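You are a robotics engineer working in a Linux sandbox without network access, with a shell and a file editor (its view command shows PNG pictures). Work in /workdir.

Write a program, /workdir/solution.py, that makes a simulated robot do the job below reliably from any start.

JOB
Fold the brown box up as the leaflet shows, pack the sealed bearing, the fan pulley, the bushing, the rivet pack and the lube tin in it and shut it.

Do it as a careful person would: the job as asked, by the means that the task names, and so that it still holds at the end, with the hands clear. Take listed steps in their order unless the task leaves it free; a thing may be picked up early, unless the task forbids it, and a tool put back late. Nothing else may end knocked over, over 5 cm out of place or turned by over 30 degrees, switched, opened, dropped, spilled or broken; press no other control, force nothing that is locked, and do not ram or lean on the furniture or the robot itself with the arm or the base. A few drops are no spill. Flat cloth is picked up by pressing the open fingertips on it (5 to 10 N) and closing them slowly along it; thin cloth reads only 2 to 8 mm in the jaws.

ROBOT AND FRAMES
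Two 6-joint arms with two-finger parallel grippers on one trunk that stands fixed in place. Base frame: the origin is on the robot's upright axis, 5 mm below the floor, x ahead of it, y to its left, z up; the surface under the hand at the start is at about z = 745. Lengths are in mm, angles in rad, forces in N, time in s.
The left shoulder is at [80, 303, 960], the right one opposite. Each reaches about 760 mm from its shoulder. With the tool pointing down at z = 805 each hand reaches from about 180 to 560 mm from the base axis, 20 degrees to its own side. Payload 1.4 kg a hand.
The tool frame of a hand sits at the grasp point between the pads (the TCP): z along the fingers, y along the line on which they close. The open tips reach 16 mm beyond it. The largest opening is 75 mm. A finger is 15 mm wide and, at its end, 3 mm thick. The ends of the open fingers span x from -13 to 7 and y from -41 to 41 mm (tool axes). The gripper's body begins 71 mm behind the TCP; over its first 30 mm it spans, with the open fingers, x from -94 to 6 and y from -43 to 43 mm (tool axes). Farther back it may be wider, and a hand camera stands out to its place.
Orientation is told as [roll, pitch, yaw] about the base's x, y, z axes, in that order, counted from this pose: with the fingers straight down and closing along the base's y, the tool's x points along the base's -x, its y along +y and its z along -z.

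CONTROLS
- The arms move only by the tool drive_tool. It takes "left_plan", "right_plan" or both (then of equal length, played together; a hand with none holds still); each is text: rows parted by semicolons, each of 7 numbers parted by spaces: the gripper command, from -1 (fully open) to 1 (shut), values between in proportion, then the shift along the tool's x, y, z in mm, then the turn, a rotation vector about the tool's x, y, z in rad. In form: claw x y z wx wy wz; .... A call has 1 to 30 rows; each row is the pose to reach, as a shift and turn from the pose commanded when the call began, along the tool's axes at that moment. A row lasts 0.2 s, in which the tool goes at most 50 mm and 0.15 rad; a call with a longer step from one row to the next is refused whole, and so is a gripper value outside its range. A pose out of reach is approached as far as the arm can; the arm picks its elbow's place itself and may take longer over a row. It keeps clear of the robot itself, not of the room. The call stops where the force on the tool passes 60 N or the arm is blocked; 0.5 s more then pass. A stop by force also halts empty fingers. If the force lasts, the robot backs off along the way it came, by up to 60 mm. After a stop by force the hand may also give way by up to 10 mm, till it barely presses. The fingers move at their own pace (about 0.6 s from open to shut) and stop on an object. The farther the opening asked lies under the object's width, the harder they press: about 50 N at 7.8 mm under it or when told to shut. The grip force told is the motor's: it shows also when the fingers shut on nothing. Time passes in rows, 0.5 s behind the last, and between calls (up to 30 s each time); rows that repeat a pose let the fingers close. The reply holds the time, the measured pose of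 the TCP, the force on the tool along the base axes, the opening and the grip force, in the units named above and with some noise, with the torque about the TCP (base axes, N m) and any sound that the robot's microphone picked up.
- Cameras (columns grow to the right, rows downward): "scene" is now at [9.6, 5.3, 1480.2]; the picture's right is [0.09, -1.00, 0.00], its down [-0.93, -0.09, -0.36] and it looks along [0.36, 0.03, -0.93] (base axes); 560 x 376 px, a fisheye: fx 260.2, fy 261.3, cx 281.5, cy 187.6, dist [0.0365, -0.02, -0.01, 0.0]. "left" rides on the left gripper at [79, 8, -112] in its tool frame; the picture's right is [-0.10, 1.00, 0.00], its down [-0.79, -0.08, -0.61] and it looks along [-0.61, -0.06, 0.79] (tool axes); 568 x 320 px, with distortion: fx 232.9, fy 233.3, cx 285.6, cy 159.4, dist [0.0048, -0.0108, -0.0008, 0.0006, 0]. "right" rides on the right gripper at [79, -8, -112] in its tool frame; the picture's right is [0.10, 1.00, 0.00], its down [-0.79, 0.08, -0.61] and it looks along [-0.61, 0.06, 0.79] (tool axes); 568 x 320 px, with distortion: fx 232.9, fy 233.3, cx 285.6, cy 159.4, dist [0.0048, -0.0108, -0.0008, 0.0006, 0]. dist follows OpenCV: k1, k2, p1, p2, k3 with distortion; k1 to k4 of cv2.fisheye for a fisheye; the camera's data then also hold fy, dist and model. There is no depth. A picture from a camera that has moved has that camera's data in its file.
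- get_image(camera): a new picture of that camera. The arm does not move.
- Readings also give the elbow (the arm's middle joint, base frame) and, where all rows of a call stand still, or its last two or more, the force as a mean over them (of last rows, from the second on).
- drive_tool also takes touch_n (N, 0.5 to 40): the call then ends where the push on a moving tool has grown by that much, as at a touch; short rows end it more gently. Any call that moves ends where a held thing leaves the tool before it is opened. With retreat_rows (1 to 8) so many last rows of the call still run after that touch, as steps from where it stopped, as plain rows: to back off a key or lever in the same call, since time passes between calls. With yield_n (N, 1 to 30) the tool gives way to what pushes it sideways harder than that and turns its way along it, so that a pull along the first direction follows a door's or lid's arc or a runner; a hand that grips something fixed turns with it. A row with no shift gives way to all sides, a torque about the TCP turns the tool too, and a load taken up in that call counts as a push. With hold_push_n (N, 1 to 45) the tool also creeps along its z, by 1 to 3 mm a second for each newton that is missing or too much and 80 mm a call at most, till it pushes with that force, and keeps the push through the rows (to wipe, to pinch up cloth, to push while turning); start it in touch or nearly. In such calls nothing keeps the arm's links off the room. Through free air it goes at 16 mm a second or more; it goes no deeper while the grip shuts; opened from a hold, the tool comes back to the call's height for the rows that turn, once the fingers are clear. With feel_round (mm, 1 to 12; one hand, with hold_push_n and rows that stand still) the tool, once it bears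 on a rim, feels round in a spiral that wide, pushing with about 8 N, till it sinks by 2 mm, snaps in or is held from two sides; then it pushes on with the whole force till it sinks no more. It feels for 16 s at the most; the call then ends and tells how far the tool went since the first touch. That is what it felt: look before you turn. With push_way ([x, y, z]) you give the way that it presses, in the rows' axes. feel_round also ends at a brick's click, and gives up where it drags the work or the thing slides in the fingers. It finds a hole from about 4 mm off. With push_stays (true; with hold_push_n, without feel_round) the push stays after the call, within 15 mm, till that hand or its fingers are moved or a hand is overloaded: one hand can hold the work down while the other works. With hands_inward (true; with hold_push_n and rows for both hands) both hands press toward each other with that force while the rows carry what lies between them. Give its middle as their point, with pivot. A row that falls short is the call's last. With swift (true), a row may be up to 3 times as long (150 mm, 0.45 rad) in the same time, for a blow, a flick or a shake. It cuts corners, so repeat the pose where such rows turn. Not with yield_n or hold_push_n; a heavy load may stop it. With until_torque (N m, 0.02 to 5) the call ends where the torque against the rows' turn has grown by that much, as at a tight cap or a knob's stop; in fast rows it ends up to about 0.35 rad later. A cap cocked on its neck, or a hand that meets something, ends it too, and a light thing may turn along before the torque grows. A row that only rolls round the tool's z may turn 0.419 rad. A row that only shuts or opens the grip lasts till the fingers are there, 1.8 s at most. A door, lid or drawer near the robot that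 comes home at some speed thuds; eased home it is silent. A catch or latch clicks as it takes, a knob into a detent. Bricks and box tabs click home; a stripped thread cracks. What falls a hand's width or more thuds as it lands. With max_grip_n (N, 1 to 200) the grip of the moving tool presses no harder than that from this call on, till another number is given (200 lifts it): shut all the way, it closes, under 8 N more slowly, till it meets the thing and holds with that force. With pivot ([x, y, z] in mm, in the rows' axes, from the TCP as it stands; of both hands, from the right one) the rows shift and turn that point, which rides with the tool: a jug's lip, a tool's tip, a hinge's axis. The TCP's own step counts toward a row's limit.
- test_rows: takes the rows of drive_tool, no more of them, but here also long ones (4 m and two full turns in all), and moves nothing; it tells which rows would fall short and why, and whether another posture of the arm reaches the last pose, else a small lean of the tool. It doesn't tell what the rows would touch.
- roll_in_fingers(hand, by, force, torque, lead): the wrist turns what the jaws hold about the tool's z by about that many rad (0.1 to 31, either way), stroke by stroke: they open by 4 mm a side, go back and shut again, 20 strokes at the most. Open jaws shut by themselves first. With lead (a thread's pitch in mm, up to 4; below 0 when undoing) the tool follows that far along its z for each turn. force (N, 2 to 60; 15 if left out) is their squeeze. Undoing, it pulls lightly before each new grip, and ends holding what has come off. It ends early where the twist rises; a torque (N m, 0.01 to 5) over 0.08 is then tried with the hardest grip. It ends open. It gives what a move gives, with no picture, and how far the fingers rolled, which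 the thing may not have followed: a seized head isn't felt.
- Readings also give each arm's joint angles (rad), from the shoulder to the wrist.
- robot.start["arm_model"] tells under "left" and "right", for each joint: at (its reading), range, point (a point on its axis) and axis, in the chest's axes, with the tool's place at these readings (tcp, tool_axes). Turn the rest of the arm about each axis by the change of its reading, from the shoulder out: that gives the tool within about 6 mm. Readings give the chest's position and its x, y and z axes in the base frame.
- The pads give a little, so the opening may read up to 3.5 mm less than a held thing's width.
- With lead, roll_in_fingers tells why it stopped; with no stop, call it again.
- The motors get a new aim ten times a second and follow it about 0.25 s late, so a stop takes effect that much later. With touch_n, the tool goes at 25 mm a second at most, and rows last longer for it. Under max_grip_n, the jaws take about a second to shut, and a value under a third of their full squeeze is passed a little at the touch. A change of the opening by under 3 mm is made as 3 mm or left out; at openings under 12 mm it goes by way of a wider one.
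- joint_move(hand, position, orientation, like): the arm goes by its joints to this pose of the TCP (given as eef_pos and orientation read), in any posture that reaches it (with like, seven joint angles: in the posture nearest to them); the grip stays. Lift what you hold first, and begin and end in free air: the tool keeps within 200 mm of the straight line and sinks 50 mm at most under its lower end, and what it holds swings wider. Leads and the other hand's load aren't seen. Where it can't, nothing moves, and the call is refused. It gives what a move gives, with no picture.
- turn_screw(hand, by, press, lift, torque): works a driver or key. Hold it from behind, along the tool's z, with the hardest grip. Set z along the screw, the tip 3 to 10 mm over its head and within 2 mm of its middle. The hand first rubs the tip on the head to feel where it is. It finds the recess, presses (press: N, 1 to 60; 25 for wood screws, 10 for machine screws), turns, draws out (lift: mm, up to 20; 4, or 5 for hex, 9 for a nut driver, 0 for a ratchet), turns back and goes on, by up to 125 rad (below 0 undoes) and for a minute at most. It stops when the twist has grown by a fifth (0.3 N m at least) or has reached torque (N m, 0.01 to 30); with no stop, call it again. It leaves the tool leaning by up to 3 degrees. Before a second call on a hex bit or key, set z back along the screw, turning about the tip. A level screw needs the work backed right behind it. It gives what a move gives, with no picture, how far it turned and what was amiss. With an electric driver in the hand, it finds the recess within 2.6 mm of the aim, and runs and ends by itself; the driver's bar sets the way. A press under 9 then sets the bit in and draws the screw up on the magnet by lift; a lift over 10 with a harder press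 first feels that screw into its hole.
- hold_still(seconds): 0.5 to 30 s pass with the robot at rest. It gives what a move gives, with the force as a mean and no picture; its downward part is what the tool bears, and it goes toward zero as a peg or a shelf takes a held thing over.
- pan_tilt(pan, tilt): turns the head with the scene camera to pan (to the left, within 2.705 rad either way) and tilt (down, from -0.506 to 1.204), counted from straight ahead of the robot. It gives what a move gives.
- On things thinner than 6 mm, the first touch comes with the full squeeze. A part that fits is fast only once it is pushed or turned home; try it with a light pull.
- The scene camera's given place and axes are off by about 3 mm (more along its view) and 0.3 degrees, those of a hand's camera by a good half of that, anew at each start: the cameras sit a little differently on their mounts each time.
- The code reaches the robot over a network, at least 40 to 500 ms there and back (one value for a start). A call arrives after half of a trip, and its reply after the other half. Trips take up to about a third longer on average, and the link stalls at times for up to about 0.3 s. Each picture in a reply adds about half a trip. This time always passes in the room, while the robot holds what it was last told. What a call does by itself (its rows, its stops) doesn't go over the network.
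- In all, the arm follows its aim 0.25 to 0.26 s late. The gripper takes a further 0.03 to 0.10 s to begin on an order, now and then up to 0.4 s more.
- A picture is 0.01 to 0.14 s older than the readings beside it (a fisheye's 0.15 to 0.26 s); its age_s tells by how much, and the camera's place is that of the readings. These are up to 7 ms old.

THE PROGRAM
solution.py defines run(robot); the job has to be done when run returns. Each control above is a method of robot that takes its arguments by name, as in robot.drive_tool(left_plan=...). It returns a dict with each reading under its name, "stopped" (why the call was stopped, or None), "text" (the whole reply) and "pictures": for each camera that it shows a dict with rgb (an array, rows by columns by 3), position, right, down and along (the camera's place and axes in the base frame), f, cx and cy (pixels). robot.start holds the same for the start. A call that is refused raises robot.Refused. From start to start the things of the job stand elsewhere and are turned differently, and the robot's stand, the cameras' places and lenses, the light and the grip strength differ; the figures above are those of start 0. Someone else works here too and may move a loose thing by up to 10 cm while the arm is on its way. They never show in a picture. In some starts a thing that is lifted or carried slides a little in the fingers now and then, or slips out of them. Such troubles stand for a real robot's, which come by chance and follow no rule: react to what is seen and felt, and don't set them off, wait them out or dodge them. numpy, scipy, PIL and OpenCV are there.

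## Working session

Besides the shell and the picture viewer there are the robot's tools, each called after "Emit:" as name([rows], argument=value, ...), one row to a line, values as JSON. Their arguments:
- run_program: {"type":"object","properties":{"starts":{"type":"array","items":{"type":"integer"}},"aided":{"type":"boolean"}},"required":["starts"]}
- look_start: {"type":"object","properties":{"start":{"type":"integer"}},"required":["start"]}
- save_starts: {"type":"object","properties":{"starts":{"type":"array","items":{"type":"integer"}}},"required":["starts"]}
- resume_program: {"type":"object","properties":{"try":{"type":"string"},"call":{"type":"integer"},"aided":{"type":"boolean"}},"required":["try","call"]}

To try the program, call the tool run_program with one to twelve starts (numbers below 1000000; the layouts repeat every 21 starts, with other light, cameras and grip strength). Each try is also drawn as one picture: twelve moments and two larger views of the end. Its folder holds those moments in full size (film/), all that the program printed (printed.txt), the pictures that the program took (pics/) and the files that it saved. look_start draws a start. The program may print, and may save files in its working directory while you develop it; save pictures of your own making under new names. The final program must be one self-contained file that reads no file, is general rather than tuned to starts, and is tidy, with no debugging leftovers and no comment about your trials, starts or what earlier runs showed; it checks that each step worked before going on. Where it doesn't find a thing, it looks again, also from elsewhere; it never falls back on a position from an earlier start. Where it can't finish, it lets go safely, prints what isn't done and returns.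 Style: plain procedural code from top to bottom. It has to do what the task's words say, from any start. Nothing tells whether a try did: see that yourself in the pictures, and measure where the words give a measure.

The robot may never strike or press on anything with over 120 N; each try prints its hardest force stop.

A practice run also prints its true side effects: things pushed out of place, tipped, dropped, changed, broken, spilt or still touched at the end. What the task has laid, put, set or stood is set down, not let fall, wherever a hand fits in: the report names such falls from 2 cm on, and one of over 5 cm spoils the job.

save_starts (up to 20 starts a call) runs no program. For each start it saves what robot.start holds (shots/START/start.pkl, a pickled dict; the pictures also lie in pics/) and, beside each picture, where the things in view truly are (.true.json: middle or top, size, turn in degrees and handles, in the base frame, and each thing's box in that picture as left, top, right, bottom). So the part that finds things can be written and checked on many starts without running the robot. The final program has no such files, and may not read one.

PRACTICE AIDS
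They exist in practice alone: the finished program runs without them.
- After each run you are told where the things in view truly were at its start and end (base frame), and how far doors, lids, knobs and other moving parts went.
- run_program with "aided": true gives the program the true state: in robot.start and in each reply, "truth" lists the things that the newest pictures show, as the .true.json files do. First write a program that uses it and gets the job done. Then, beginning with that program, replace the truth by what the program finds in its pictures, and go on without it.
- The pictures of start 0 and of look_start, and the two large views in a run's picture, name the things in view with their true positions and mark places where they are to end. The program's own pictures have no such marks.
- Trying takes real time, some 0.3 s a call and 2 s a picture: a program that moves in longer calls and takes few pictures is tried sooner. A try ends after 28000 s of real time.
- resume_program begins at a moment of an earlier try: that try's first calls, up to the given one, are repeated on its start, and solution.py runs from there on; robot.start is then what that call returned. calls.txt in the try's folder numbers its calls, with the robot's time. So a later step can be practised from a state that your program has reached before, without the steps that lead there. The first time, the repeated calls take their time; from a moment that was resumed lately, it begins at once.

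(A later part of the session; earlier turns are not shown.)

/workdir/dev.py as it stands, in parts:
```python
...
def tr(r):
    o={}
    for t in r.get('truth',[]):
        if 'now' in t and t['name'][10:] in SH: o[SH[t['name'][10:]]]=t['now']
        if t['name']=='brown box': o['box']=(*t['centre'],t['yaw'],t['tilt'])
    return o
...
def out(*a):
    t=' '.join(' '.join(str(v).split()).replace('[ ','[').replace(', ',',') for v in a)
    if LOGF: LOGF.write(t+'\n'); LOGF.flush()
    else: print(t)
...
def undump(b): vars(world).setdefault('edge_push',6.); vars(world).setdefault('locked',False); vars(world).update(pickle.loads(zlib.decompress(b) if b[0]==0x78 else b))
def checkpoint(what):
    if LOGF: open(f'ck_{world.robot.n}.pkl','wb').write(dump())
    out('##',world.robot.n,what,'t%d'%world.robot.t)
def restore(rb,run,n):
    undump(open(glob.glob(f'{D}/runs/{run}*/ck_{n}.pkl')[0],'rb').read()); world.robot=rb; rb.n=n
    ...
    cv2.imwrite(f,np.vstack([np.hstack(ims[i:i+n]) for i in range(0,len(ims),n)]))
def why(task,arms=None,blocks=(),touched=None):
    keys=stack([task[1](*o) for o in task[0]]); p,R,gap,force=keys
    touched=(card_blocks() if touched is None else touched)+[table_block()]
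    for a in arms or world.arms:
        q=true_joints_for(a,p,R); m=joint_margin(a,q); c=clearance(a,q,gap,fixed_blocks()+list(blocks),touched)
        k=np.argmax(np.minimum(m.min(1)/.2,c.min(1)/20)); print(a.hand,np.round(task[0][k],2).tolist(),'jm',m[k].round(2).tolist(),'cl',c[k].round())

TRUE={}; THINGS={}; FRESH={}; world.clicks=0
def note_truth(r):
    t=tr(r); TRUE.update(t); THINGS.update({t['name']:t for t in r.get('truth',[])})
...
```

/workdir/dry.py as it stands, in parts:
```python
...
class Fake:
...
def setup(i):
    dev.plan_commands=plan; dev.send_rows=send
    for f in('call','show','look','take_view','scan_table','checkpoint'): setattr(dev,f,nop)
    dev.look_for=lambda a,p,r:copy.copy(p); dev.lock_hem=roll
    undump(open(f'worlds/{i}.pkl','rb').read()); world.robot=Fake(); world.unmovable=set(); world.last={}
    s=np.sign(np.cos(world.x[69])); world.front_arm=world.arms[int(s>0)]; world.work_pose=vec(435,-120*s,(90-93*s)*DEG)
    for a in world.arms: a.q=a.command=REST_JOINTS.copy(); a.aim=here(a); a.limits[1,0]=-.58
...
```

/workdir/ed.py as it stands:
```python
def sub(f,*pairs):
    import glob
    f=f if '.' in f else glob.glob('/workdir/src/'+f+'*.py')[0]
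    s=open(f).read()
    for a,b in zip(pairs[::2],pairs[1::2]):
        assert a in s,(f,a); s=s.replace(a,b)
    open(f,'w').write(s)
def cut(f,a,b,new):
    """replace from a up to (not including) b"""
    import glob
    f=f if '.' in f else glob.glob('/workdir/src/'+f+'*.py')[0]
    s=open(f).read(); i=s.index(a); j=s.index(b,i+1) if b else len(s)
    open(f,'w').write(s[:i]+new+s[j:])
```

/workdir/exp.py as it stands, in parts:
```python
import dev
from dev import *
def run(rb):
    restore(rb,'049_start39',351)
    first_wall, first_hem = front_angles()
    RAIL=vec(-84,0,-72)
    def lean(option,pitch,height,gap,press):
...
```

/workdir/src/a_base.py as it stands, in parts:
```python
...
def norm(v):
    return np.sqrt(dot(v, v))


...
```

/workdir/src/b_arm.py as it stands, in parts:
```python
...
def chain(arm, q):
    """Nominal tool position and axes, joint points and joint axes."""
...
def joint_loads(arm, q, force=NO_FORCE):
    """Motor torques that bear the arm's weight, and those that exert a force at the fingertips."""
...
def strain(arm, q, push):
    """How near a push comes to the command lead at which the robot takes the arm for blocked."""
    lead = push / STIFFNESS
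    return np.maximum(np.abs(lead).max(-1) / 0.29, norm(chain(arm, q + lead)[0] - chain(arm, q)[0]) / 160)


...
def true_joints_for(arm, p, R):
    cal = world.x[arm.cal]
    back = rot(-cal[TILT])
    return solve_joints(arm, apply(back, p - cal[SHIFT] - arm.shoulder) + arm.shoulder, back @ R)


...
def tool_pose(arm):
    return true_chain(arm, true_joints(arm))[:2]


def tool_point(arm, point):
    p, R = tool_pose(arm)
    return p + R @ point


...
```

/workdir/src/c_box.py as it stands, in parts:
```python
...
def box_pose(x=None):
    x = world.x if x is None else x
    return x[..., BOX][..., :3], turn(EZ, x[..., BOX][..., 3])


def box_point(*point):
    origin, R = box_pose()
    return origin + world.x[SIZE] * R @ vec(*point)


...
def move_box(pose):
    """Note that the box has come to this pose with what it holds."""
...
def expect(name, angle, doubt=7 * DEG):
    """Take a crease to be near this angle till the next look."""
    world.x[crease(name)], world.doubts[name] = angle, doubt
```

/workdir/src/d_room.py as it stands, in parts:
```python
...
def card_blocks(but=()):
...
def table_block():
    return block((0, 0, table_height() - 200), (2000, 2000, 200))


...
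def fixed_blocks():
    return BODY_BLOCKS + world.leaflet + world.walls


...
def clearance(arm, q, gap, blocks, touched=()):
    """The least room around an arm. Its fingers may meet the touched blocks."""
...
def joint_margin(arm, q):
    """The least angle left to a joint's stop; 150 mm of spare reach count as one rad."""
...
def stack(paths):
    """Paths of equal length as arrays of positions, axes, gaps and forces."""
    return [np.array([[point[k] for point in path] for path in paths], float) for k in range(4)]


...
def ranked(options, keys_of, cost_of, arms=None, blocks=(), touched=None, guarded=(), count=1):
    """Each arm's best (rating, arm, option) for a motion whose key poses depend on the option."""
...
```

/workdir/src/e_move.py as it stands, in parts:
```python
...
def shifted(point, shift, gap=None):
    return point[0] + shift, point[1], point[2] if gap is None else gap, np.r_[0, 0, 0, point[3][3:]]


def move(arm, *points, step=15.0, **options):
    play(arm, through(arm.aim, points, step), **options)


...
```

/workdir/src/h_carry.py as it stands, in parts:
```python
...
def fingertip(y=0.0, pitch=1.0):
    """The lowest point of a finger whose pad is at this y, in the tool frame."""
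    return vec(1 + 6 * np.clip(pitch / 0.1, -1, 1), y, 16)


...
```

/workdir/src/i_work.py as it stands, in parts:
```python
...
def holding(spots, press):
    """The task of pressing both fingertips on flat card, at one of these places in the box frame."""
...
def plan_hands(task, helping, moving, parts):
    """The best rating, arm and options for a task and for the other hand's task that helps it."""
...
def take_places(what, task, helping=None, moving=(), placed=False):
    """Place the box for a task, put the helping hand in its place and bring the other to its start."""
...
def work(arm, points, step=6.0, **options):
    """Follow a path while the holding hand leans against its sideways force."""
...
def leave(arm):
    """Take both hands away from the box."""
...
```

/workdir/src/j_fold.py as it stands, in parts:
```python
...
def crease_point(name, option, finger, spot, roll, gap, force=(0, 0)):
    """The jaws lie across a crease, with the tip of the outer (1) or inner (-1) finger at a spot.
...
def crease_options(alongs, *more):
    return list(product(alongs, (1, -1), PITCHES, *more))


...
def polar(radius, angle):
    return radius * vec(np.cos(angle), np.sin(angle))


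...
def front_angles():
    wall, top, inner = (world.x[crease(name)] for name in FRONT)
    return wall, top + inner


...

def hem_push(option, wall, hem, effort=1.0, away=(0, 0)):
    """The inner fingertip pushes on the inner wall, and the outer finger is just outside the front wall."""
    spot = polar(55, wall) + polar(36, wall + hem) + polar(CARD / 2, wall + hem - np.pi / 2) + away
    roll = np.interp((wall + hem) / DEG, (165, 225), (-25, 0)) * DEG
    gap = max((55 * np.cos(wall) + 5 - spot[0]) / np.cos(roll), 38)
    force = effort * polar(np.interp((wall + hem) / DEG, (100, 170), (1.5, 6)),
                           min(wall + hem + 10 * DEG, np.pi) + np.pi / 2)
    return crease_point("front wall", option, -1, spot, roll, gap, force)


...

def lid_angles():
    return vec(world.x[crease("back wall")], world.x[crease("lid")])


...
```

```bash
cd /workdir && cat runs/059*/log.txt | tail -n +5
```

```text
down tip [-36.6 22. 0. ] rail [40.3 16. 89.7] gap 36.5 14.5 F [-1. 4. 8.] [89.3,26.4,114.7,85.1,None] (424.0,-108.0,742.0,-2.0,0)
squeeze tip [-35.3 20.4 1.4] rail [41.3 14.8 91.3] gap 35.1 45.6 F [-1. 5. -3.] [89.6,20.7,120.6,85.4,None] (425.0,-108.0,742.0,-2.0,0)
loose tip [-32.3 17.3 5.2] rail [44.2 14.2 95.3] gap 34.8 43.5 F [-0. 6. -10.] [89.8,17.7,123.7,85.6,None] (426.0,-111.0,743.0,-1.0,1)
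lean tip [-20. 3.5 16.3] rail [87.5 12.8 64.7] gap 15.7 14.1 F [-7. 0. 6.] [90.4,44.3,122.7,87.4,None] (438.0,-112.0,742.0,1.0,0)
f5 tip [-20.7 3.4 16.1] rail [87. 12.6 64. ] gap 15.4 14.1 F [-1. 1. 11.] [90.4,44.3,122.7,87.4,None] (438.0,-112.0,742.0,1.0,0)
f12 tip [-21.7 2.9 15. ] rail [86.2 12.3 62.5] gap 15.4 14.6 F [2. 3. 16.] [90.4,44.4,122.7,87.5,None] (438.0,-112.0,742.0,1.0,0)
f18 tip [-22.1 3. 14.6] rail [85.9 12.4 61.8] gap 15.4 13.8 F [1. 2. 20.] [90.4,44.5,122.6,87.5,None] (438.0,-112.0,742.0,1.0,0)
f24 tip [-21.9 3.1 14.7] rail [86.1 12.4 62. ] gap 15.4 13.4 F [2. 1. 26.] [90.3,44.6,122.6,87.6,None] (438.0,-112.0,742.0,1.0,0)
f30 tip [-23.7 2.6 11. ] rail [84.7 12. 57.4] gap 15.4 13.9 F [3. 2. 28.] [90.3,44.8,122.5,87.6,None] (438.0,-112.0,742.0,1.0,0)
f36 tip [-23.4 2.6 9.8] rail [84.9 12. 56.3] gap 15.4 13.1 F [5. 3. 34.] [90.3,45.3,122.1,87.6,None] (438.0,-112.0,742.0,1.0,0)
f42 tip [-23.9 2.2 9.2] rail [84.6 11.7 55.4] gap 15.4 13.7 F [1. 1. 40.] [90.0,47.3,120.4,87.7,None] (438.0,-112.0,742.0,1.0,0)
f48 tip [-23.9 2. 8.2] rail [84.7 11.5 54.1] gap 15.4 13.4 F [1. 1. 47.] [89.9,50.1,118.1,87.7,None] (438.0,-112.0,742.0,1.0,0)
f48 tip [-24. 1.7 7.8] rail [84.6 11.9 53.7] gap 15.4 13.2 F [1. 2. 46.] [89.5,57.7,111.6,87.8,None] (438.0,-112.0,742.0,1.0,0)
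f48 tip [-24.2 1.7 6.3] rail [84.4 12. 52. ] gap 15.9 9.9 F [-0. 2. 47.] [88.9,75.4,94.7,88.3,None] (438.0,-112.0,742.0,1.0,0)
```

```bash
cd /workdir && python - <<'E'
from ed import *
cut('j_fold',"def hem_push(","def lid_angles(",'''HEM_PITCH = -30 * DEG           # brings the far rail of the gripper down on the wall that the jaws hold
RAIL = vec(-84, 0, -66)


def hem_push(option, wall, hem, effort=1.0, away=(0, 0)):
    """The inner fingertip pushes on the inner wall, and the outer finger is just outside the front wall."""
    slope = (wall + hem) / DEG
    spot = polar(55, wall) + polar(36, wall + hem) + polar(CARD / 2, wall + hem - np.pi / 2) + away
    roll, pitch = np.interp(slope, (165, 225), (-25 * DEG, 0)), np.interp(slope, (120, 190), (option[2], HEM_PITCH))
    gap = max((55 * np.cos(wall) + 5 - spot[0]) / np.cos(roll), 38)
    force = effort * polar(np.interp(slope, (100, 170, 195, 220), (1.5, 7, 9, 22)), min(slope + 100, 270) * DEG)
    return crease_point("front wall", (*option[:2], pitch), -1, spot, roll, gap, force)


def hem_squeeze(option, gap, press):
    """The jaws are round the doubled front wall, and the gripper's rail presses on its top."""
    p, R, gap, force = crease_point("front wall", (*option[:2], HEM_PITCH), 0, (-3.5, 20), 0.0, gap, (0, -press))
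    return p, R, gap, np.r_[force[:3], RAIL]


def hem_keys(*option):
    return [hem_push(option, *front_angles(), 0, (15, lift)) for lift in (45, 5)] \\
        + [hem_push(option, np.pi / 2, np.pi / 2), hem_squeeze(option, 10.0, 48)]


def roll_hem():
    """Push the inner wall down over the ears, squeeze it against the front wall and press its tabs home."""
    first_wall, first_hem = front_angles()
    options = [(-flip * along, flip, pitch) for along, flip, pitch in product((40, 55), (1, -1), vec(-30, -20, -10) * DEG)]
    arm, option = take_places("roll the inner wall over", (options, hem_keys, lambda *_: 0),
                              holding(FLOOR_SPOTS, 22), FRONT)
    move(arm, hem_keys(*option)[1], step=10, free=True, max_grip_n=200)
    hems = np.maximum(np.linspace(55 * DEG, 135 * DEG, 17), first_hem)
    work(arm, [hem_push(option, *state) for state in np.linspace((first_wall, first_hem, 0.5), (82 * DEG, hems[0], 1), 8)]
         + [hem_push(option, 85 * DEG, hem) for hem in hems], 9, hold=5)
    hem_state(arm, "down")  # DEV
    work(arm, [hem_squeeze(option, 0.0, 16)], 3, hold=5)
    hem_state(arm, "squeeze")  # DEV
    for name, angle in zip(FRONT, (90, 58, 120)):
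        expect(name, angle * DEG, DEG)
    if 5 < arm.read_gap < 16:
        lock_hem(arm, option)
    move(arm, hem_squeeze(option, 0.0, 0))
    move(arm, hem_squeeze(option, 40.0 if world.locked else 75.0, 0), hold=2)
    move(arm, shifted(arm.aim, 70 * EZ), step=10)
    for name, angle in zip(FRONT, (90, 80, 100) if world.locked else (50, 38, 73)):
        expect(name, angle * DEG, DEG if world.locked else 7 * DEG)
    leave(arm)


def lock_hem(arm, option):
    """Ease the grip, so that the walls can slide in it, and press harder and harder till the tabs click."""
    clicks = world.clicks
    for force in (16, 24, 32, 40, 48, 48):
        work(arm, [hem_squeeze(option, 0.0, force)], hold=9, max_grip_n=15)
        hem_state(arm, "press %d" % force)  # DEV
        world.locked = world.clicks - clicks >= 2
        if world.locked:
            break


''')
open('dev.py','a').write('''def hem_state(arm,tag):
    t=tr(world.last); p,R=tool_pose(arm); c,Rb=box_pose()
    out(' ',tag,'tip',(Rb.T@(p+R@vec(-5,0,16)-c)+[0,91.5,0]).round(),'rail',(Rb.T@(p+R@RAIL-c)+[0,91.5,0]).round(),'gap',arm.read_gap,arm.read_grip,'F',(Rb.T@world.last.get(arm.hand+'_contact_force',np.zeros(3))).round(),[t.get(k) for k in('F','T','I','Ls')],t.get('box'))
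''')
open('exp.py','w').write('''import dev
from dev import *
def run(rb):
    restore(rb,'049_start39',351)
    roll_hem(); checkpoint('end')
''')
sub('dry.py',"'checkpoint')","'checkpoint','hem_state')")
E
cat > t7.py <<'E'
import dry,time
from dry import *
setup(3); undump(open('runs/049_start39/ck_351.pkl','rb').read()); world.robot=Fake()
t=time.time(); dev.roll_hem(); print(time.time()-t)
E
python t7.py
```

```text
plan roll the inner wall over r [40.0,-1.0,-0.2] [-30.0,50.0,0.5,0.6] 0.03
4.430313348770142
```

```bash
cd /workdir && python - <<'E'
from ed import *
sub('j_fold','''holding(FLOOR_SPOTS, 22), FRONT)''','''holding(FLOOR_SPOTS, 22), FRONT + ["left front ear", "right front ear"])''')
E
python t7.py
```

```text
plan roll the inner wall over r [40.0,-1.0,-0.2] [-30.0,50.0,0.5,0.6] 0.18
2.8989856243133545
```

Emit:
resume_program(try="049_start39", call=351, aided=true)

```text
start 39: the program ran to its end; ended at 797 s after 18 calls; force stops 0; side effects: none; picture: runs/060_start39/film.png
truly, at the start (base frame, mm): brown box middle [380.0, -100.0, 742.0], turned 5.0 degrees; sealed bearing middle [631.0, -260.0, 748.0], turned 115.0 degrees; brown box inside top [380.0, -98.0, 743.0], turned 5.0 degrees; fan pulley middle [410.0, -363.0, 751.0], turned 34.0 degrees; bushing middle [295.0, -346.0, 749.0], turned -121.0 degrees; rivet pack middle [462.0, 314.0, 750.0], turned -128.0 degrees; lube tin middle [443.0, 445.0, 750.0], turned -180.0 degrees; brown box lid middle [361.0, 125.0, 742.0], turned to 0.0 degrees (shut 90.0, open 0.0); brown box left lid wing middle [246.0, 119.0, 742.0], turned to 0.0 degrees (shut 90.0, open 0.0); brown box back wall middle [371.0, 15.0, 742.0], turned to -0.0 degrees (shut 90.0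, open 0.0); brown box left back ear middle [246.0, 4.0, 742.0], turned to 0.0 degrees (shut 90.0, open 0.0); brown box lid flap middle [352.0, 231.0, 742.0], turned to 0.0 degrees (shut 90.0, open 0.0); brown box right lid wing middle [476.0, 138.0, 742.0], turned to 0.0 degrees (shut 90.0, open 0.0); brown box right back ear middle [496.0, 25.0, 742.0], turned to 0.0 degrees (shut 90.0, open 0.0); brown box left side middle [255.0, -111.0, 742.0], turned to 0.0 degrees (shut 90.0, open 0.0); brown box right side middle [506.0, -90.0, 742.0], turned to 0.0 degrees (shut 90.0, open 0.0)
truly, at the end (base frame, mm): brown box middle [424.0, -108.0, 742.0], turned -2.0 degrees; sealed bearing middle [631.0, -260.0, 748.0], turned 115.0 degrees; brown box inside top [424.0, -106.0, 743.0], turned -2.0 degrees; fan pulley middle [410.0, -363.0, 751.0], turned 34.0 degrees; bushing middle [295.0, -346.0, 749.0], turned -121.0 degrees; rivet pack middle [462.0, 314.0, 750.0], turned -128.0 degrees; lube tin middle [443.0, 445.0, 750.0], turned -180.0 degrees; brown box left front ear middle [344.0, -198.0, 770.0], turned to 80.8 degrees (shut 90.0, open 0.0); brown box inner wall middle [419.0, -219.0, 804.0], turned to 65.6 degrees (shut 90.0, open 0.0); brown box wall top middle [419.0, -231.0, 782.0], turned to 9.5 degrees (shut 90.0, open 0.0); brown box left lid wing middle [318.0, 126.0, 742.0], turned to 0.0 degrees (shut 90.0, open 0.0); brown box left side middle [319.0, -104.0, 766.0], turned to 81.4 degrees (shut 90.0, open 0.0); brown box front wall middle [420.0, -215.0, 761.0], turned to 51.3 degrees (shut 90.0, open 0.0); brown box lid flap middle [438.0, 224.0, 742.0], turned to 0.1 degrees (shut 90.0, open 0.0); brown box right front ear middle [496.0,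 -202.0, 770.0], turned to 84.2 degrees (shut 90.0, open 0.0); brown box lid middle [433.0, 118.0, 742.0], turned to 0.0 degrees (shut 90.0, open 0.0)
truly, parts that move: brown box lid turns from 90 (shut) to 0 (open) degrees: 0 at the start, 0 to 0 on the way, 0 at the end; brown box left lid wing turns from 90 (shut) to 0 (open) degrees: 0 at the start, 0 to 0 on the way, 0 at the end; brown box back wall turns from 90 (shut) to 0 (open) degrees: -0 at the start, -0 to -0 on the way, -0 at the end; brown box left back ear turns from 90 (shut) to 0 (open) degrees: 0 at the start, 0 to 90.4 on the way, 90.4 at the end; brown box lid flap turns from 90 (shut) to 0 (open) degrees: 0 at the start, 0 to 0.1 on the way, 0.1 at the end; brown box right lid wing turns from 90 (shut) to 0 (open) degrees: 0 at the start, 0 to 0 on the way, 0 at the end; brown box right back ear turns from 90 (shut) to 0 (open) degrees: 0 at the start, 0 to 93.8 on the way, 93.8 at the end; brown box left side turns from 90 (shut) to 0 (open) degrees: 0 at the start, 0 to 85.5 on the way, 81.4 at the end
```

```bash
cd /workdir && cat runs/060*/log.txt
```

```text
plan roll the inner wall over r [40.0,-1.0,-0.2] [-30.0,50.0,0.5,0.6] 0.18
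L356 0.88 Ls77 Rs78(81) Lfe84(81) Rfe86 Lbe87(90) Rbe93 F48(45) T0(4) I19 @426,-117,-2 err2,-9,0,0
 down tip [-37. 11. 39.] rail [72. 6. 71.] gap 39.4 1.6 F [-3. 1. 19.] [90.6,17.2,105.0,82.4] (424.0,-108.0,742.0,-2.0,0)
 squeeze tip [-37. 12. 36.] rail [72. 8. 68.] gap 18.4 36.6 F [6. 0. 20.] [89.6,22.5,117.8,84.7] (424.0,-108.0,742.0,-2.0,0)
L369 0.93 Ls77(81) Rfe86 F42(51) T29(10) I63(66) @429,-112,-2 err5,-4,0,0
## 369 end t796
```

```bash
cd /workdir && python - <<'E'
from ed import *
sub('j_fold','HEM_PITCH = -30','HEM_PITCH = -27','''    hem_state(arm, "down")  # DEV
    work(arm, [hem_squeeze(option, 0.0, 16)], 3, hold=5)
''','''    for effort in (1.25, 1.5, 1.75):
        hem_state(arm, "down")  # DEV
        if tool_point(arm, fingertip(0, HEM_PITCH))[2] < box_point(0, 0, 27)[2]:
            break
        work(arm, [hem_push(option, 88 * DEG, 135 * DEG, effort)], hold=6)
    work(arm, [hem_squeeze(option, 0.0, 12)], 3, hold=10)
''')
E
```

```text
(no output)
```

Emit:
resume_program(try="049_start39", call=351, aided=true)

```text
start 39: the program ran to its end; ended at 818 s after 26 calls; force stops 0; side effects: none; picture: runs/061_start39/film.png
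truly, at the start (base frame, mm): brown box middle [380.0, -100.0, 742.0], turned 5.0 degrees; sealed bearing middle [631.0, -260.0, 748.0], turned 115.0 degrees; brown box inside top [380.0, -98.0, 743.0], turned 5.0 degrees; fan pulley middle [410.0, -363.0, 751.0], turned 34.0 degrees; bushing middle [295.0, -346.0, 749.0], turned -121.0 degrees; rivet pack middle [462.0, 314.0, 750.0], turned -128.0 degrees; lube tin middle [443.0, 445.0, 750.0], turned -180.0 degrees; brown box lid middle [361.0, 125.0, 742.0], turned to 0.0 degrees (shut 90.0, open 0.0); brown box left lid wing middle [246.0, 119.0, 742.0], turned to 0.0 degrees (shut 90.0, open 0.0); brown box back wall middle [371.0, 15.0, 742.0], turned to -0.0 degrees (shut 90.0, open 0.0); brown box left back ear middle [246.0, 4.0, 742.0], turned to 0.0 degrees (shut 90.0, open 0.0); brown box lid flap middle [352.0, 231.0, 742.0], turned to 0.0 degrees (shut 90.0, open 0.0); brown box right lid wing middle [476.0, 138.0, 742.0], turned to 0.0 degrees (shut 90.0, open 0.0); brown box right back ear middle [496.0, 25.0, 742.0], turned to 0.0 degrees (shut 90.0, open 0.0); brown box left side middle [255.0, -111.0, 742.0], turned to 0.0 degrees (shut 90.0, open 0.0); brown box right side middle [506.0, -90.0, 742.0], turned to 0.0 degrees (shut 90.0, open 0.0)
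truly, at the end (base frame, mm): brown box middle [425.0, -108.0, 742.0], turned -2.0 degrees; sealed bearing middle [631.0, -260.0, 748.0], turned 115.0 degrees; brown box inside top [425.0, -107.0, 743.0], turned -2.0 degrees; fan pulley middle [410.0, -363.0, 751.0], turned 34.0 degrees; bushing middle [295.0, -346.0, 749.0], turned -121.0 degrees; rivet pack middle [462.0, 314.0, 750.0], turned -128.0 degrees; lube tin middle [443.0, 445.0, 750.0], turned -180.0 degrees; brown box left front ear middle [345.0, -198.0, 770.0], turned to 80.8 degrees (shut 90.0, open 0.0); brown box wall top middle [420.0, -230.0, 783.0], turned to 35.4 degrees (shut 90.0, open 0.0); brown box inner wall middle [421.0, -208.0, 796.0], turned to 69.7 degrees (shut 90.0, open 0.0); brown box left lid wing middle [318.0, 125.0, 742.0], turned to 0.0 degrees (shut 90.0, open 0.0); brown box left side middle [320.0, -104.0, 766.0], turned to 81.4 degrees (shut 90.0, open 0.0); brown box front wall middle [421.0, -215.0, 761.0], turned to 51.9 degrees (shut 90.0, open 0.0); brown box lid flap middle [438.0, 224.0, 742.0], turned to 0.1 degrees (shut 90.0, open 0.0); brown box lid middle [434.0, 118.0, 742.0], turned to 0.0 degrees (shut 90.0, open 0.0); brown box right front ear middle [498.0, -202.0, 770.0], turned to 84.2 degrees (shut 90.0, open 0.0)
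truly, parts that move: brown box lid turns from 90 (shut) to 0 (open) degrees: 0 at the start, 0 to 0 on the way, 0 at the end; brown box left lid wing turns from 90 (shut) to 0 (open) degrees: 0 at the start, 0 to 0 on the way, 0 at the end; brown box back wall turns from 90 (shut) to 0 (open) degrees: -0 at the start, -0 to -0 on the way, -0 at the end; brown box left back ear turns from 90 (shut) to 0 (open) degrees: 0 at the start, 0 to 90.4 on the way, 90.4 at the end; brown box lid flap turns from 90 (shut) to 0 (open) degrees: 0 at the start, 0 to 0.1 on the way, 0.1 at the end; brown box right lid wing turns from 90 (shut) to 0 (open) degrees: 0 at the start, 0 to 0 on the way, 0 at the end; brown box right back ear turns from 90 (shut) to 0 (open) degrees: 0 at the start, 0 to 93.8 on the way, 93.8 at the end; brown box left side turns from 90 (shut) to 0 (open) degrees: 0 at the start, 0 to 88.1 on the way, 81.4 at the end
```

```bash
cd /workdir && cat runs/061*/log.txt
```

```text
plan roll the inner wall over r [40.0,-1.0,-0.2] [-30.0,50.0,0.5,0.6] 0.16
L356 0.88 Ls77 Rs78(81) Lfe84(81) Rfe86 Lbe87(90) Rbe93 F48(45) T0(4) I19 @426,-117,-2 err2,-9,0,0
 down tip [-39. 12. 39.] rail [68. 6. 76.] gap 39.4 2.2 F [-2. 1. 20.] [90.6,16.3,104.2,82.2] (424.0,-108.0,742.0,-2.0,0)
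 down tip [-37. 15. 30.] rail [70. 13. 69.] gap 39.4 2.0 F [-4. 2. 18.] [90.6,23.1,109.3,83.7] (424.0,-108.0,742.0,-2.0,0)
 down tip [-34. 14. 19.] rail [73. 13. 60.] gap 39.4 2.4 F [-8. 4. 14.] [89.0,32.3,110.9,85.2] (424.0,-108.0,742.0,-2.0,0)
 squeeze tip [-33. 6. 16.] rail [73. 7. 58.] gap 8.4 43.8 F [-0. 4. 14.] [90.6,57.4,121.8,87.8] (424.0,-108.0,742.0,-2.0,0)
 press 16 tip [-33. 6. 15.] rail [73. 7. 57.] gap 8.9 17.9 F [-1. 2. 13.] [90.5,58.9,120.3,87.9] (424.0,-108.0,742.0,-2.0,0)
 press 24 tip [-34. 5. 15.] rail [72. 7. 56.] gap 8.9 17.1 F [2. 2. 19.] [90.5,59.7,119.7,88.0] (424.0,-108.0,742.0,-2.0,0)
 press 32 tip [-35. 5. 12.] rail [72. 7. 53.] gap 8.9 16.8 F [-0. 2. 28.] [90.5,60.4,119.1,88.0] (424.0,-108.0,742.0,-2.0,0)
 press 40 tip [-36. 5. 10.] rail [71. 7. 51.] gap 8.9 17.4 F [-2. 1. 32.] [90.5,60.9,118.6,88.0] (424.0,-108.0,742.0,-2.0,0)
 press 48 tip [-36. 4. 10.] rail [71. 7. 50.] gap 8.9 17.7 F [1. 1. 36.] [90.4,61.7,117.8,88.0] (424.0,-108.0,742.0,-2.0,0)
 press 48 tip [-36. 4. 10.] rail [71. 7. 50.] gap 8.9 17.6 F [1. 1. 35.] [90.4,62.5,117.1,88.0] (424.0,-108.0,742.0,-2.0,0)
L377 0.93 Ls77(81) Rfe86 F47(52) T40(35) I75(70)
## 377 end t817
```

```bash
cd /workdir && cat > t7.py <<'E'
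import dry,time
from dry import *
setup(3); undump(open('runs/049_start39/ck_351.pkl','rb').read()); world.robot=Fake()
arm=world.arms[1]; np.set_printoptions(precision=2); print(arm.limits.T)
for dx,dy in ((0,0),(-60,0),(-100,0),(-60,-80)):
  x=world.x.copy(); world.x[66]+=dx; world.x[67]+=dy
  for pitch in (-27,-31):
    dev.HEM_PITCH=pitch*DEG
    p,R,g,f=hem_squeeze((40,-1,0),0,48); q=true_joints_for(arm,p,R); w,push=joint_loads(arm,q,f); lead=push/STIFFNESS
    print(dx,dy,pitch,q,lead,round(norm(chain(arm,q+lead)[0]-chain(arm,q)[0])),strain(arm,q,push).round(2),joint_margin(arm,q).round(2),joint_margin(arm,q+lead).round(2))
  world.x=x
E
python t7.py
```

```text
[[-2.58 -0.58  0.03 -1.54  0.03 -2.06]
 [ 3.02  2.06  3.05  1.54  3.11  2.06]]
0 0 -27 [0.22 1.08 1.23 1.31 1.45 0.23] [ 0.    0.24  0.11 -0.22  0.01 -0.  ] 122 0.84 0.26 0.48
0 0 -31 [0.21 1.16 1.11 1.42 1.44 0.21] [ 0.    0.25  0.1  -0.28  0.02 -0.  ] 130 0.96 0.15 0.41
-60 0 -27 [0.25 0.88 1.64 1.1  1.43 0.26] [ 0.    0.21  0.09 -0.22  0.01 -0.  ] 93 0.76 0.47 0.69
-60 0 -31 [0.25 0.95 1.55 1.19 1.42 0.24] [ 0.    0.21  0.08 -0.28  0.02 -0.  ] 101 0.95 0.38 0.66
-100 0 -27 [0.28 0.77 1.86 0.99 1.42 0.28] [ 0.    0.19  0.08 -0.22  0.02 -0.  ] 76 0.75 0.58 0.8
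-100 0 -31 [0.27 0.84 1.78 1.07 1.41 0.27] [ 0.    0.19  0.07 -0.27  0.02 -0.  ] 84 0.95 0.5 0.78
-60 -80 -27 [0.04 0.85 1.7  1.09 1.53 0.07] [ 0.    0.2   0.08 -0.23  0.   -0.  ] 87 0.79 0.48 0.71
-60 -80 -31 [0.04 0.92 1.62 1.17 1.53 0.07] [ 0.    0.2   0.08 -0.28  0.01 -0.  ] 96 0.98 0.4 0.69
```

```bash
cd /workdir && python - <<'E'
from ed import *
sub('j_fold','(16, 24, 32, 40, 48, 48)','(16, 24, 32, 39, 46, 52, 52, 52)','hold=9, max_grip_n=15','hold=9, max_grip_n=4','(-3.5, 20), 0.0, gap','(-3.5, 16), 0.0, gap')
E
```

```text
(no output)
```

Emit:
resume_program(try="049_start39", call=351, aided=true)

```text
start 39: the program ran to its end; ended at 800 s after 19 calls; force stops 0; side effects: none; picture: runs/062_start39/film.png
truly, at the start (base frame, mm): brown box middle [380.0, -100.0, 742.0], turned 5.0 degrees; sealed bearing middle [631.0, -260.0, 748.0], turned 115.0 degrees; brown box inside top [380.0, -98.0, 743.0], turned 5.0 degrees; fan pulley middle [410.0, -363.0, 751.0], turned 34.0 degrees; bushing middle [295.0, -346.0, 749.0], turned -121.0 degrees; rivet pack middle [462.0, 314.0, 750.0], turned -128.0 degrees; lube tin middle [443.0, 445.0, 750.0], turned -180.0 degrees; brown box lid middle [361.0, 125.0, 742.0], turned to 0.0 degrees (shut 90.0, open 0.0); brown box left lid wing middle [246.0, 119.0, 742.0], turned to 0.0 degrees (shut 90.0, open 0.0); brown box back wall middle [371.0, 15.0, 742.0], turned to -0.0 degrees (shut 90.0, open 0.0); brown box left back ear middle [246.0, 4.0, 742.0], turned to 0.0 degrees (shut 90.0, open 0.0); brown box lid flap middle [352.0, 231.0, 742.0], turned to 0.0 degrees (shut 90.0, open 0.0); brown box right lid wing middle [476.0, 138.0, 742.0], turned to 0.0 degrees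 (shut 90.0, open 0.0); brown box right back ear middle [496.0, 25.0, 742.0], turned to 0.0 degrees (shut 90.0, open 0.0); brown box left side middle [255.0, -111.0, 742.0], turned to 0.0 degrees (shut 90.0, open 0.0); brown box right side middle [506.0, -90.0, 742.0], turned to 0.0 degrees (shut 90.0, open 0.0)
truly, at the end (base frame, mm): brown box middle [424.0, -108.0, 742.0], turned -2.0 degrees; sealed bearing middle [631.0, -260.0, 748.0], turned 115.0 degrees; brown box inside top [424.0, -106.0, 743.0], turned -2.0 degrees; fan pulley middle [410.0, -363.0, 751.0], turned 34.0 degrees; bushing middle [295.0, -346.0, 749.0], turned -121.0 degrees; rivet pack middle [462.0, 314.0, 750.0], turned -128.0 degrees; lube tin middle [443.0, 445.0, 750.0], turned -180.0 degrees; brown box left front ear middle [344.0, -198.0, 770.0], turned to 80.8 degrees (shut 90.0, open 0.0); brown box inner wall middle [420.0, -218.0, 803.0], turned to 71.6 degrees (shut 90.0, open 0.0); brown box wall top middle [419.0, -232.0, 782.0], turned to 6.5 degrees (shut 90.0, open 0.0); brown box left lid wing middle [318.0, 126.0, 742.0], turned to 0.0 degrees (shut 90.0, open 0.0); brown box left side middle [319.0, -104.0, 766.0], turned to 81.4 degrees (shut 90.0, open 0.0); brown box front wall middle [420.0, -215.0, 761.0], turned to 51.3 degrees (shut 90.0, open 0.0); brown box lid flap middle [438.0, 224.0, 742.0], turned to 0.1 degrees (shut 90.0, open 0.0); brown box right front ear middle [497.0, -202.0, 770.0], turned to 84.2 degrees (shut 90.0, open 0.0); brown box lid middle [433.0, 118.0, 742.0], turned to -0.0 degrees (shut 90.0, open 0.0)
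truly, parts that move: brown box lid turns from 90 (shut) to 0 (open) degrees: 0 at the start, 0 to 0 on the way, -0 at the end; brown box left lid wing turns from 90 (shut) to 0 (open) degrees: 0 at the start, 0 to 0 on the way, 0 at the end; brown box back wall turns from 90 (shut) to 0 (open) degrees: -0 at the start, -0 to -0 on the way, -0 at the end; brown box left back ear turns from 90 (shut) to 0 (open) degrees: 0 at the start, 0 to 90.4 on the way, 90.4 at the end; brown box lid flap turns from 90 (shut) to 0 (open) degrees: 0 at the start, 0 to 0.1 on the way, 0.1 at the end; brown box right lid wing turns from 90 (shut) to 0 (open) degrees: 0 at the start, 0 to 0 on the way, 0 at the end; brown box right back ear turns from 90 (shut) to 0 (open) degrees: 0 at the start, 0 to 93.8 on the way, 93.8 at the end; brown box left side turns from 90 (shut) to 0 (open) degrees: 0 at the start, 0 to 85.2 on the way, 81.4 at the end
```

```bash
cd /workdir && cat runs/062*/log.txt | tail -n +3
```

```text
 down tip [-39. 12. 39.] rail [68. 7. 76.] gap 39.4 1.6 F [-2. 1. 20.] [90.6,17.1,104.6,82.4] (424.0,-108.0,742.0,-2.0,0)
 down tip [-24. 21. 13.] rail [80. 20. 59.] gap 38.6 8.6 F [-7. 6. 15.] [89.5,17.5,113.9,83.8] (424.0,-108.0,742.0,-2.0,0)
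 squeeze tip [-24. 19. 11.] rail [80. 20. 59.] gap 35.9 46.6 F [-5. 10. 14.] [89.9,8.7,125.2,84.9] (424.0,-108.0,742.0,-2.0,0)
L370 0.94 Ls77(81) Rfe86 F43(51) T24(6) I69(72) @429,-113,-2 err5,-5,0,0
## 370 end t799
```

```bash
cd /workdir && python - <<'E'
from ed import *
cut('j_fold',"HEM_PITCH =","def lid_angles(",'''HEM_ROLL = -28 * DEG
RAIL, RAIL_PITCH = vec(-84, 0, -66), -28 * DEG      # the gripper's far rail, and the pitch that sets it on a wall


def hem_push(option, wall, hem, effort=1.0, away=(0, 0)):
    """The inner fingertip pushes on the inner wall, and the outer finger is just outside the front wall."""
    slope = (wall + hem) / DEG
    spot = polar(55, wall) + polar(35, wall + hem) + polar(CARD / 2, wall + hem - np.pi / 2) + away
    gap = max((55 * np.cos(wall) + 5 - spot[0]) / np.cos(HEM_ROLL), 38)
    force = effort * polar(np.interp(slope, (100, 170, 205), (1.5, 7, 12)), min(slope + 100, 270) * DEG)
    return crease_point("front wall", option, -1, spot, HEM_ROLL, gap, force)


def hem_squeeze(option, share):
    """The outer fingertip stays on the front wall while the jaws shut and the hand comes upright."""
    roll = (1 - share) * HEM_ROLL
    return crease_point("front wall", option, 1, (CARD / 2, 23), roll, 36 - 27 * share, polar(14, roll - np.pi / 2))


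def hem_press(option, press, gap=0.0):
    """The jaws are round the doubled front wall, and the gripper's rail presses on its top."""
    p, R, _, force = crease_point("front wall", (*option[:2], RAIL_PITCH), 0, (-3.5, 17), 0.0, gap, (0, -press))
    return p, R, gap, np.r_[force[:3], RAIL]


def roll_hem():
    """Push the inner wall over the ears, squeeze it against the front wall and press its tabs home."""
    wall, hem = front_angles()

    def keys(*option):
        return [hem_push(option, wall, hem, 0, (15, lift)) for lift in (45, 5)] \\
            + [hem_push(option, np.pi / 2, np.pi / 2), hem_squeeze(option, 1), hem_press(option, 50)]

    options = [(-flip * along, flip, pitch) for along, flip, pitch in crease_options((40, 55))]
    arm, option = take_places("roll the inner wall over", (options, keys, lambda _, __, pitch: abs(pitch) / 2),
                              holding(FLOOR_SPOTS, 22), FRONT + ["left front ear", "right front ear"])
    move(arm, keys(*option)[1], step=10, free=True, max_grip_n=200)
    hems = np.maximum(np.linspace(55 * DEG, 120 * DEG, 14), hem)
    work(arm, [hem_push(option, *state) for state in np.linspace((wall, hem, 0.5), (82 * DEG, hems[0], 1), 8)]
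         + [hem_push(option, 85 * DEG, now) for now in hems], 9, hold=3)
    hem_state(arm, "down")  # DEV
    squeezes = [hem_squeeze(option, share) for share in np.linspace(0, 1, 9)]
    work(arm, [(p, R, (gap - 4) * (gap > 16), force) for p, R, gap, force in squeezes], 4, hold=10)
    hem_state(arm, "squeeze")  # DEV
    if 5 < arm.read_gap < 16:
        lock_hem(arm, option)
    move(arm, shifted(arm.aim, 0))
    move(arm, shifted(arm.aim, 0, 40.0 if world.locked else 75.0), hold=2, max_grip_n=30)
    move(arm, shifted(arm.aim, 70 * EZ), step=10)
    for name, angle in zip(FRONT, (90, 80, 100) if world.locked else (50, 25, 72)):
        expect(name, angle * DEG, DEG if world.locked else 7 * DEG)
    leave(arm)


def lock_hem(arm, option):
    """Ease the grip, so that the walls can slide in it, and press harder and harder till the tabs click."""
    clicks = world.clicks
    for force in (6, 18, 26, 33, 40, 46, 52, 52, 52):
        work(arm, [hem_press(option, force)], 4, hold=9, max_grip_n=4)
        hem_state(arm, "press %d" % force)  # DEV
        world.locked = world.clicks - clicks >= 2
        if world.locked:
            break


''')
E
cat > t7.py <<'E'
import dry,time
from dry import *
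setup(3); undump(open('runs/049_start39/ck_351.pkl','rb').read()); world.robot=Fake()
t=time.time(); dev.roll_hem(); print(time.time()-t)
E
python t7.py
```

```text
slide [360. -120. -23.]
choose slide the box l [0.0,45.0,-1.0,0.5] 0.61
plan roll the inner wall over r [40.0,-1.0,-0.3] [-30.0,50.0,0.0,0.6] 0.66
12.31398057937622
```

Emit:
resume_program(try="049_start39", call=351, aided=true)

```text
start 39: the program ran to its end; ended at 819 s after 15 calls; force stops 0; side effects: none; picture: runs/063_start39/film.png
truly, at the start (base frame, mm): brown box middle [380.0, -100.0, 742.0], turned 5.0 degrees; sealed bearing middle [631.0, -260.0, 748.0], turned 115.0 degrees; brown box inside top [380.0, -98.0, 743.0], turned 5.0 degrees; fan pulley middle [410.0, -363.0, 751.0], turned 34.0 degrees; bushing middle [295.0, -346.0, 749.0], turned -121.0 degrees; rivet pack middle [462.0, 314.0, 750.0], turned -128.0 degrees; lube tin middle [443.0, 445.0, 750.0], turned -180.0 degrees; brown box lid middle [361.0, 125.0, 742.0], turned to 0.0 degrees (shut 90.0, open 0.0); brown box left lid wing middle [246.0, 119.0, 742.0], turned to 0.0 degrees (shut 90.0, open 0.0); brown box back wall middle [371.0, 15.0, 742.0], turned to -0.0 degrees (shut 90.0, open 0.0); brown box left back ear middle [246.0, 4.0, 742.0], turned to 0.0 degrees (shut 90.0, open 0.0); brown box lid flap middle [352.0, 231.0, 742.0], turned to 0.0 degrees (shut 90.0, open 0.0); brown box right lid wing middle [476.0, 138.0, 742.0], turned to 0.0 degrees (shut 90.0, open 0.0); brown box right back ear middle [496.0, 25.0, 742.0], turned to 0.0 degrees (shut 90.0, open 0.0); brown box left side middle [255.0, -111.0, 742.0], turned to 0.0 degrees (shut 90.0, open 0.0); brown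 box right side middle [506.0, -90.0, 742.0], turned to 0.0 degrees (shut 90.0, open 0.0)
truly, at the end (base frame, mm): brown box middle [402.0, -111.0, 742.0], turned -11.0 degrees; sealed bearing middle [631.0, -260.0, 748.0], turned 115.0 degrees; brown box inside top [402.0, -110.0, 743.0], turned -11.0 degrees; fan pulley middle [410.0, -363.0, 751.0], turned 34.0 degrees; rivet pack middle [462.0, 314.0, 750.0], turned -128.0 degrees; lube tin middle [443.0, 445.0, 750.0], turned -180.0 degrees; brown box right side middle [509.0, -132.0, 765.0], turned to 70.7 degrees (shut 90.0, open 0.0); brown box right back ear middle [500.0, -42.0, 773.0], turned to 93.6 degrees (shut 90.0, open 0.0); brown box right front ear middle [465.0, -216.0, 774.0], turned to 84.0 degrees (shut 90.0, open 0.0); brown box front wall middle [381.0, -219.0, 758.0], turned to 42.6 degrees (shut 90.0, open 0.0); brown box back wall middle [423.0, 3.0, 742.0], turned to -0.0 degrees (shut 90.0, open 0.0); brown box inner wall middle [375.0, -250.0, 801.0], turned to 18.5 degrees (shut 90.0, open 0.0); brown box left back ear middle [336.0, -9.0, 773.0], turned to 90.3 degrees (shut 90.0, open 0.0); brown box left front ear middle [304.0, -187.0, 774.0], turned to 80.5 degrees (shut 90.0, open 0.0); brown box left side middle [295.0, -91.0, 765.0], turned to 71.4 degrees (shut 90.0, open 0.0); brown box right lid wing middle [558.0, 93.0, 742.0], turned to 0.3 degrees (shut 90.0, open 0.0)
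truly, parts that move: brown box lid turns from 90 (shut) to 0 (open) degrees: 0 at the start, 0 to 0 on the way, -0 at the end; brown box left lid wing turns from 90 (shut) to 0 (open) degrees: 0 at the start, 0 to 0 on the way, 0 at the end; brown box back wall turns from 90 (shut) to 0 (open) degrees: -0 at the start, -0 to 0.1 on the way, -0 at the end; brown box left back ear turns from 90 (shut) to 0 (open) degrees: 0 at the start, 0 to 90.4 on the way, 90.3 at the end; brown box lid flap turns from 90 (shut) to 0 (open) degrees: 0 at the start, 0 to 0.1 on the way, 0.1 at the end; brown box right lid wing turns from 90 (shut) to 0 (open) degrees: 0 at the start, 0 to 0.3 on the way, 0.3 at the end; brown box right back ear turns from 90 (shut) to 0 (open) degrees: 0 at the start, 0 to 93.8 on the way, 93.6 at the end; brown box left side turns from 90 (shut) to 0 (open) degrees: 0 at the start, 0 to 78.4 on the way, 71.4 at the end
EXC Failed("a pose is out of the right arm's reach") ['run:5', 'roll_hem:233', 'take_places:166', 'place_box:147', 'slide_box:136', 'move:145', 'play:110', 'track:104']
```

```bash
cd /workdir && cat runs/063*/log.txt | tail -n +3
```

```text
L361 0.83 Ls77(71) Rs78(81) Lfe84(81) Rfe86 Lbe87(90) Rbe93 F48(43) T0(4) I19 @324,-100,-27 err-1,-6,0,-1
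slide [385. -120. -13.]
choose slide the box r [1.0,0.0,-1.0,0.2] 0.99
EXC Failed("a pose is out of the right arm's reach") ['run:5','roll_hem:233','take_places:166','place_box:147','slide_box:136','move:145','play:110','track:104']
```

```bash
cd /workdir && cat tips.py; python tips.py 063 351:366; sed -n 128,138p src/i_work.py
```

```text
"""fingertip places in the box frame for logged calls: tips.py RUN a:b (call numbers)"""
import sys,glob,rec
from dev import *
d=sorted(glob.glob(f'runs/{sys.argv[1]}*'))[-1]; L=rec.load(d)
I=lambda v:','.join('%.0f'%x for x in v)
for rng in sys.argv[2:]:
  a,b=[int(v) for v in rng.split(':')]
  for n,k,r,note in L[1:]:
    i=note['n']
    if i>b: break
    if 'world' in note: undump(note['world'])
    for arm in getattr(world,'arms',[]):
        if 'left_eef_pos' in r: read_arm(arm,r)
        if arm.hand+'_plan' in k:
            rows=k[arm.hand+'_plan'].split(';'); row=np.array(rows[-1].split(),float); p,R=chain(arm,arm.command)[:2]
            arm.command=solve_joints(arm,p+R@row[1:4],R@rot(row[4:]))
            if i<a: continue
            p,R=tool_pose(arm); c,Rb=box_pose(); t=[Rb.T@(p+R@vec(1+6*np.sign(-R[2,0]),s*arm.read_gap/2,16)-c) for s in(-1,1)]
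            print(i,arm.hand[0],len(rows),*['%s,%.1f'%(I(v[:2]),v[2]) for v in t],'gap',arm.read_gap,arm.read_grip,'F',I(Rb.T@r[arm.hand+'_contact_force']),'lead',I(Rb.T@(chain(arm,arm.command)[0]-arm.read_p)),trs(r))
    if n=='get_image' and i>=a: print(i,'look',k['camera'],world.x[BOX][:3],trs(r))
359 look scene [ 360.  -120.   742.5] F=43 I=18 Lbe=90 Lfe=81 Ls=71 Rfe=84 Rs=81 T=4 box=(325,-94,742,-26,0)
360 look left [ 360.  -120.   742.5] 
361 look right [ 360.  -120.   742.5] 
362 r 12 84,-4,79.6 58,-2,84.2 gap 26.7 0.0 F -2,-2,0 lead 1,11,-5 Rbe=94
363 r 6 78,-8,23.3 52,-6,28.3 gap 26.7 0.1 F -0,-0,2 lead 0,-1,-13 
364 r 5 70,-3,24.9 68,-3,25.2 gap 2.2 50.9 F -2,-3,2 lead 5,5,-6 Rs=79
365 r 14 130,29,24.9 128,29,25.3 gap 2.4 26.3 F -5,-3,-0 lead 3,-8,-8 box=(384,-109,742,-13,0)
366 r 10 164,57,2.2 142,49,7.3 gap 24.6 0.1 F -6,-4,27 lead -34,-39,-71 Rs=71 box=(402,-111,742,-11,0)
    arm, option = choose("slide the box", options, keys, lambda _, *option: crease_cost(*option),
                         blocks=part_blocks(*world.packed), touched=card_blocks(FRONT))
    travel(arm, keys(*option)[0])
    move(arm, at(option, 0, False), step=10, free=True)
    move(arm, at(option, 0), hold=4, max_grip_n=25)
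    move(arm, *[at(option, share) for share in np.linspace(0, 1, 7)[1:]], step=10, hold=2, free=bool(walls))
    move_box(start + change)
    move(arm, at(option, 1, False), hold=3)
    move(arm, shifted(arm.aim, 40 * EZ), shifted(arm.aim, 70 * EZ, 75.0), step=12)
    leave(arm)
```

View /workdir/runs/063_start39/film.png

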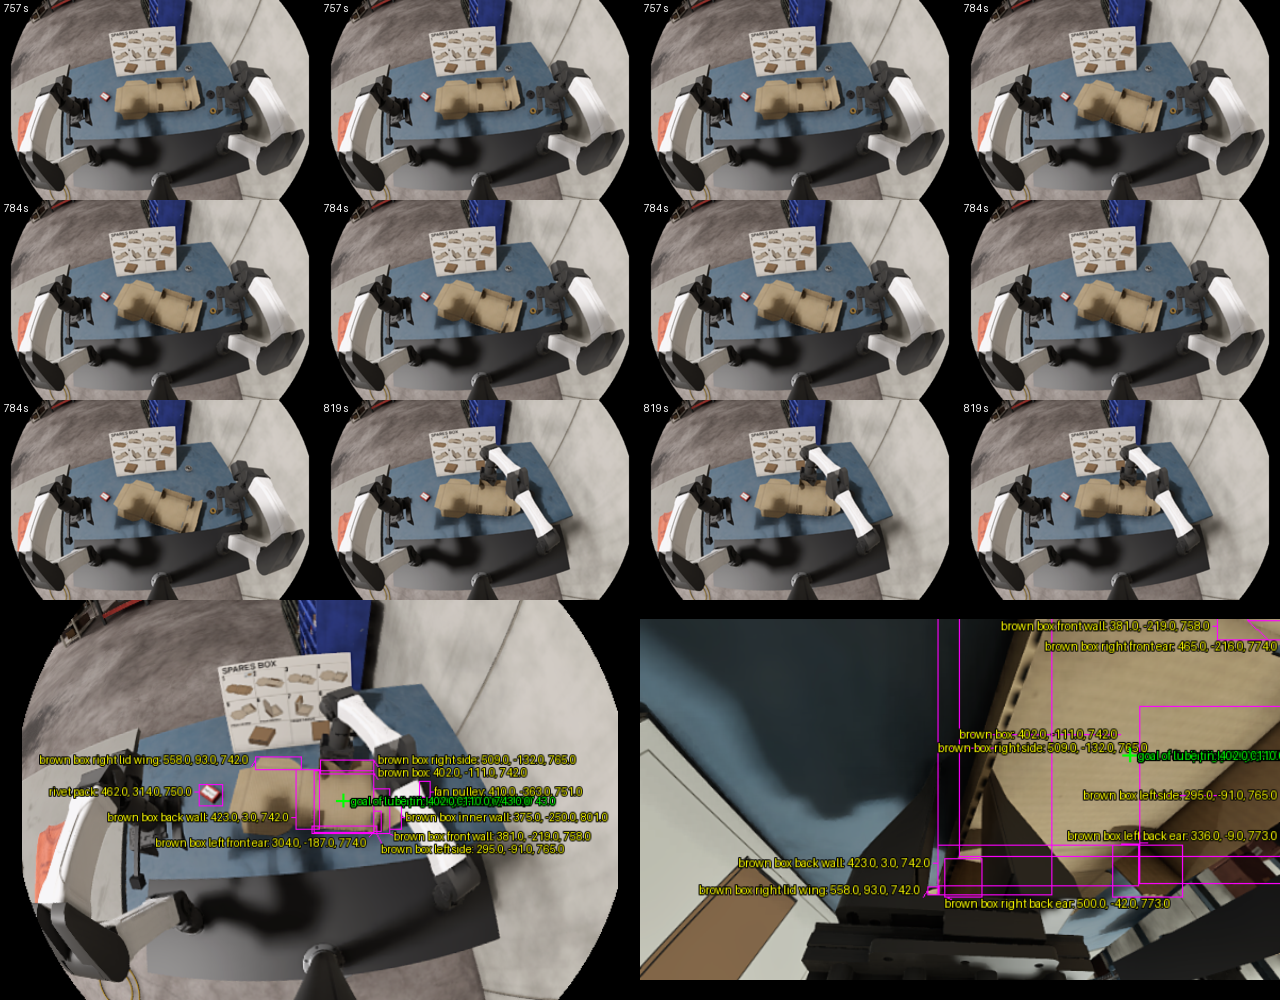

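```bash
cd /workdir && python - <<'E'
from ed import *
sub('i_work','''    move_box(start + change)
    move(arm, at(option, 1, False), hold=3)
''','''    move(arm, at(option, 1, False), hold=3)
    move_box(start + change)
''')
cut('dev.py','def why(','TRUE={}','''def why(task,arms=None,blocks=(),touched=None):
    keys=stack([task[1](*o) for o in task[0]]); p,R,gap,force=keys
    touched=(card_blocks() if touched is None else touched)+[table_block()]
    for a in arms or world.arms:
        q=true_joints_for(a,p,R); m=joint_margin(a,q); c=clearance(a,q,gap,fixed_blocks()+list(blocks),touched)
        push=joint_loads(a,q,force)[1]; s=strain(a,q,push); am=joint_margin(a,q+push/STIFFNESS)
        k=np.argmax(np.minimum.reduce([(m-.05)/.2,(c-2)/20,(1.25-s)/.25,(am-.04)/.15]).min(1)); print(a.hand,np.round(task[0][k],2).tolist(),'jm',m[k].round(2).tolist(),'cl',c[k].round(),'strain',s[k].round(2).tolist(),'aim',am[k].round(2).tolist())

''')
E
cat > t7.py <<'E'
import dry,time
from dry import *
setup(3); undump(open('runs/049_start39/ck_351.pkl','rb').read()); world.robot=Fake()
def tp(what,task,helping,moving):
    why(task,touched=card_blocks(moving)); print(ranked(*task,touched=card_blocks(moving))[0][::2]); r=plan_hands(task,helping,moving,[]); print(r[0],r[2:]); sys.exit()
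dev.take_places=tp
t=time.time(); dev.roll_hem(); print(time.time()-t)
E
python t7.py
```

```text
left [55.0, -1.0, 0.7] jm [-1.44, -1.38, -0.43, 0.13, -1.01] cl [-94. -94. -56.  13. -61.] strain [0.0, 0.0, 0.32, 0.59, 0.84] aim [-1.44, -1.38, -0.42, 0.16, -0.91]
right [55.0, -1.0, -0.17] jm [0.41, 0.54, 0.77, 0.71, 0.3] cl [121. 103.  96.  83.  42.] strain [0.0, 0.0, 0.31, 0.42, 0.85] aim [0.41, 0.54, 0.83, 0.83, 0.54]
(np.float64(3.0), (55, -1, np.float64(0.0)))
1.79968616742446 ((40, -1, np.float64(0.0)), (0, 50, np.float64(0.0), np.float64(0.6108652381980153)))
```

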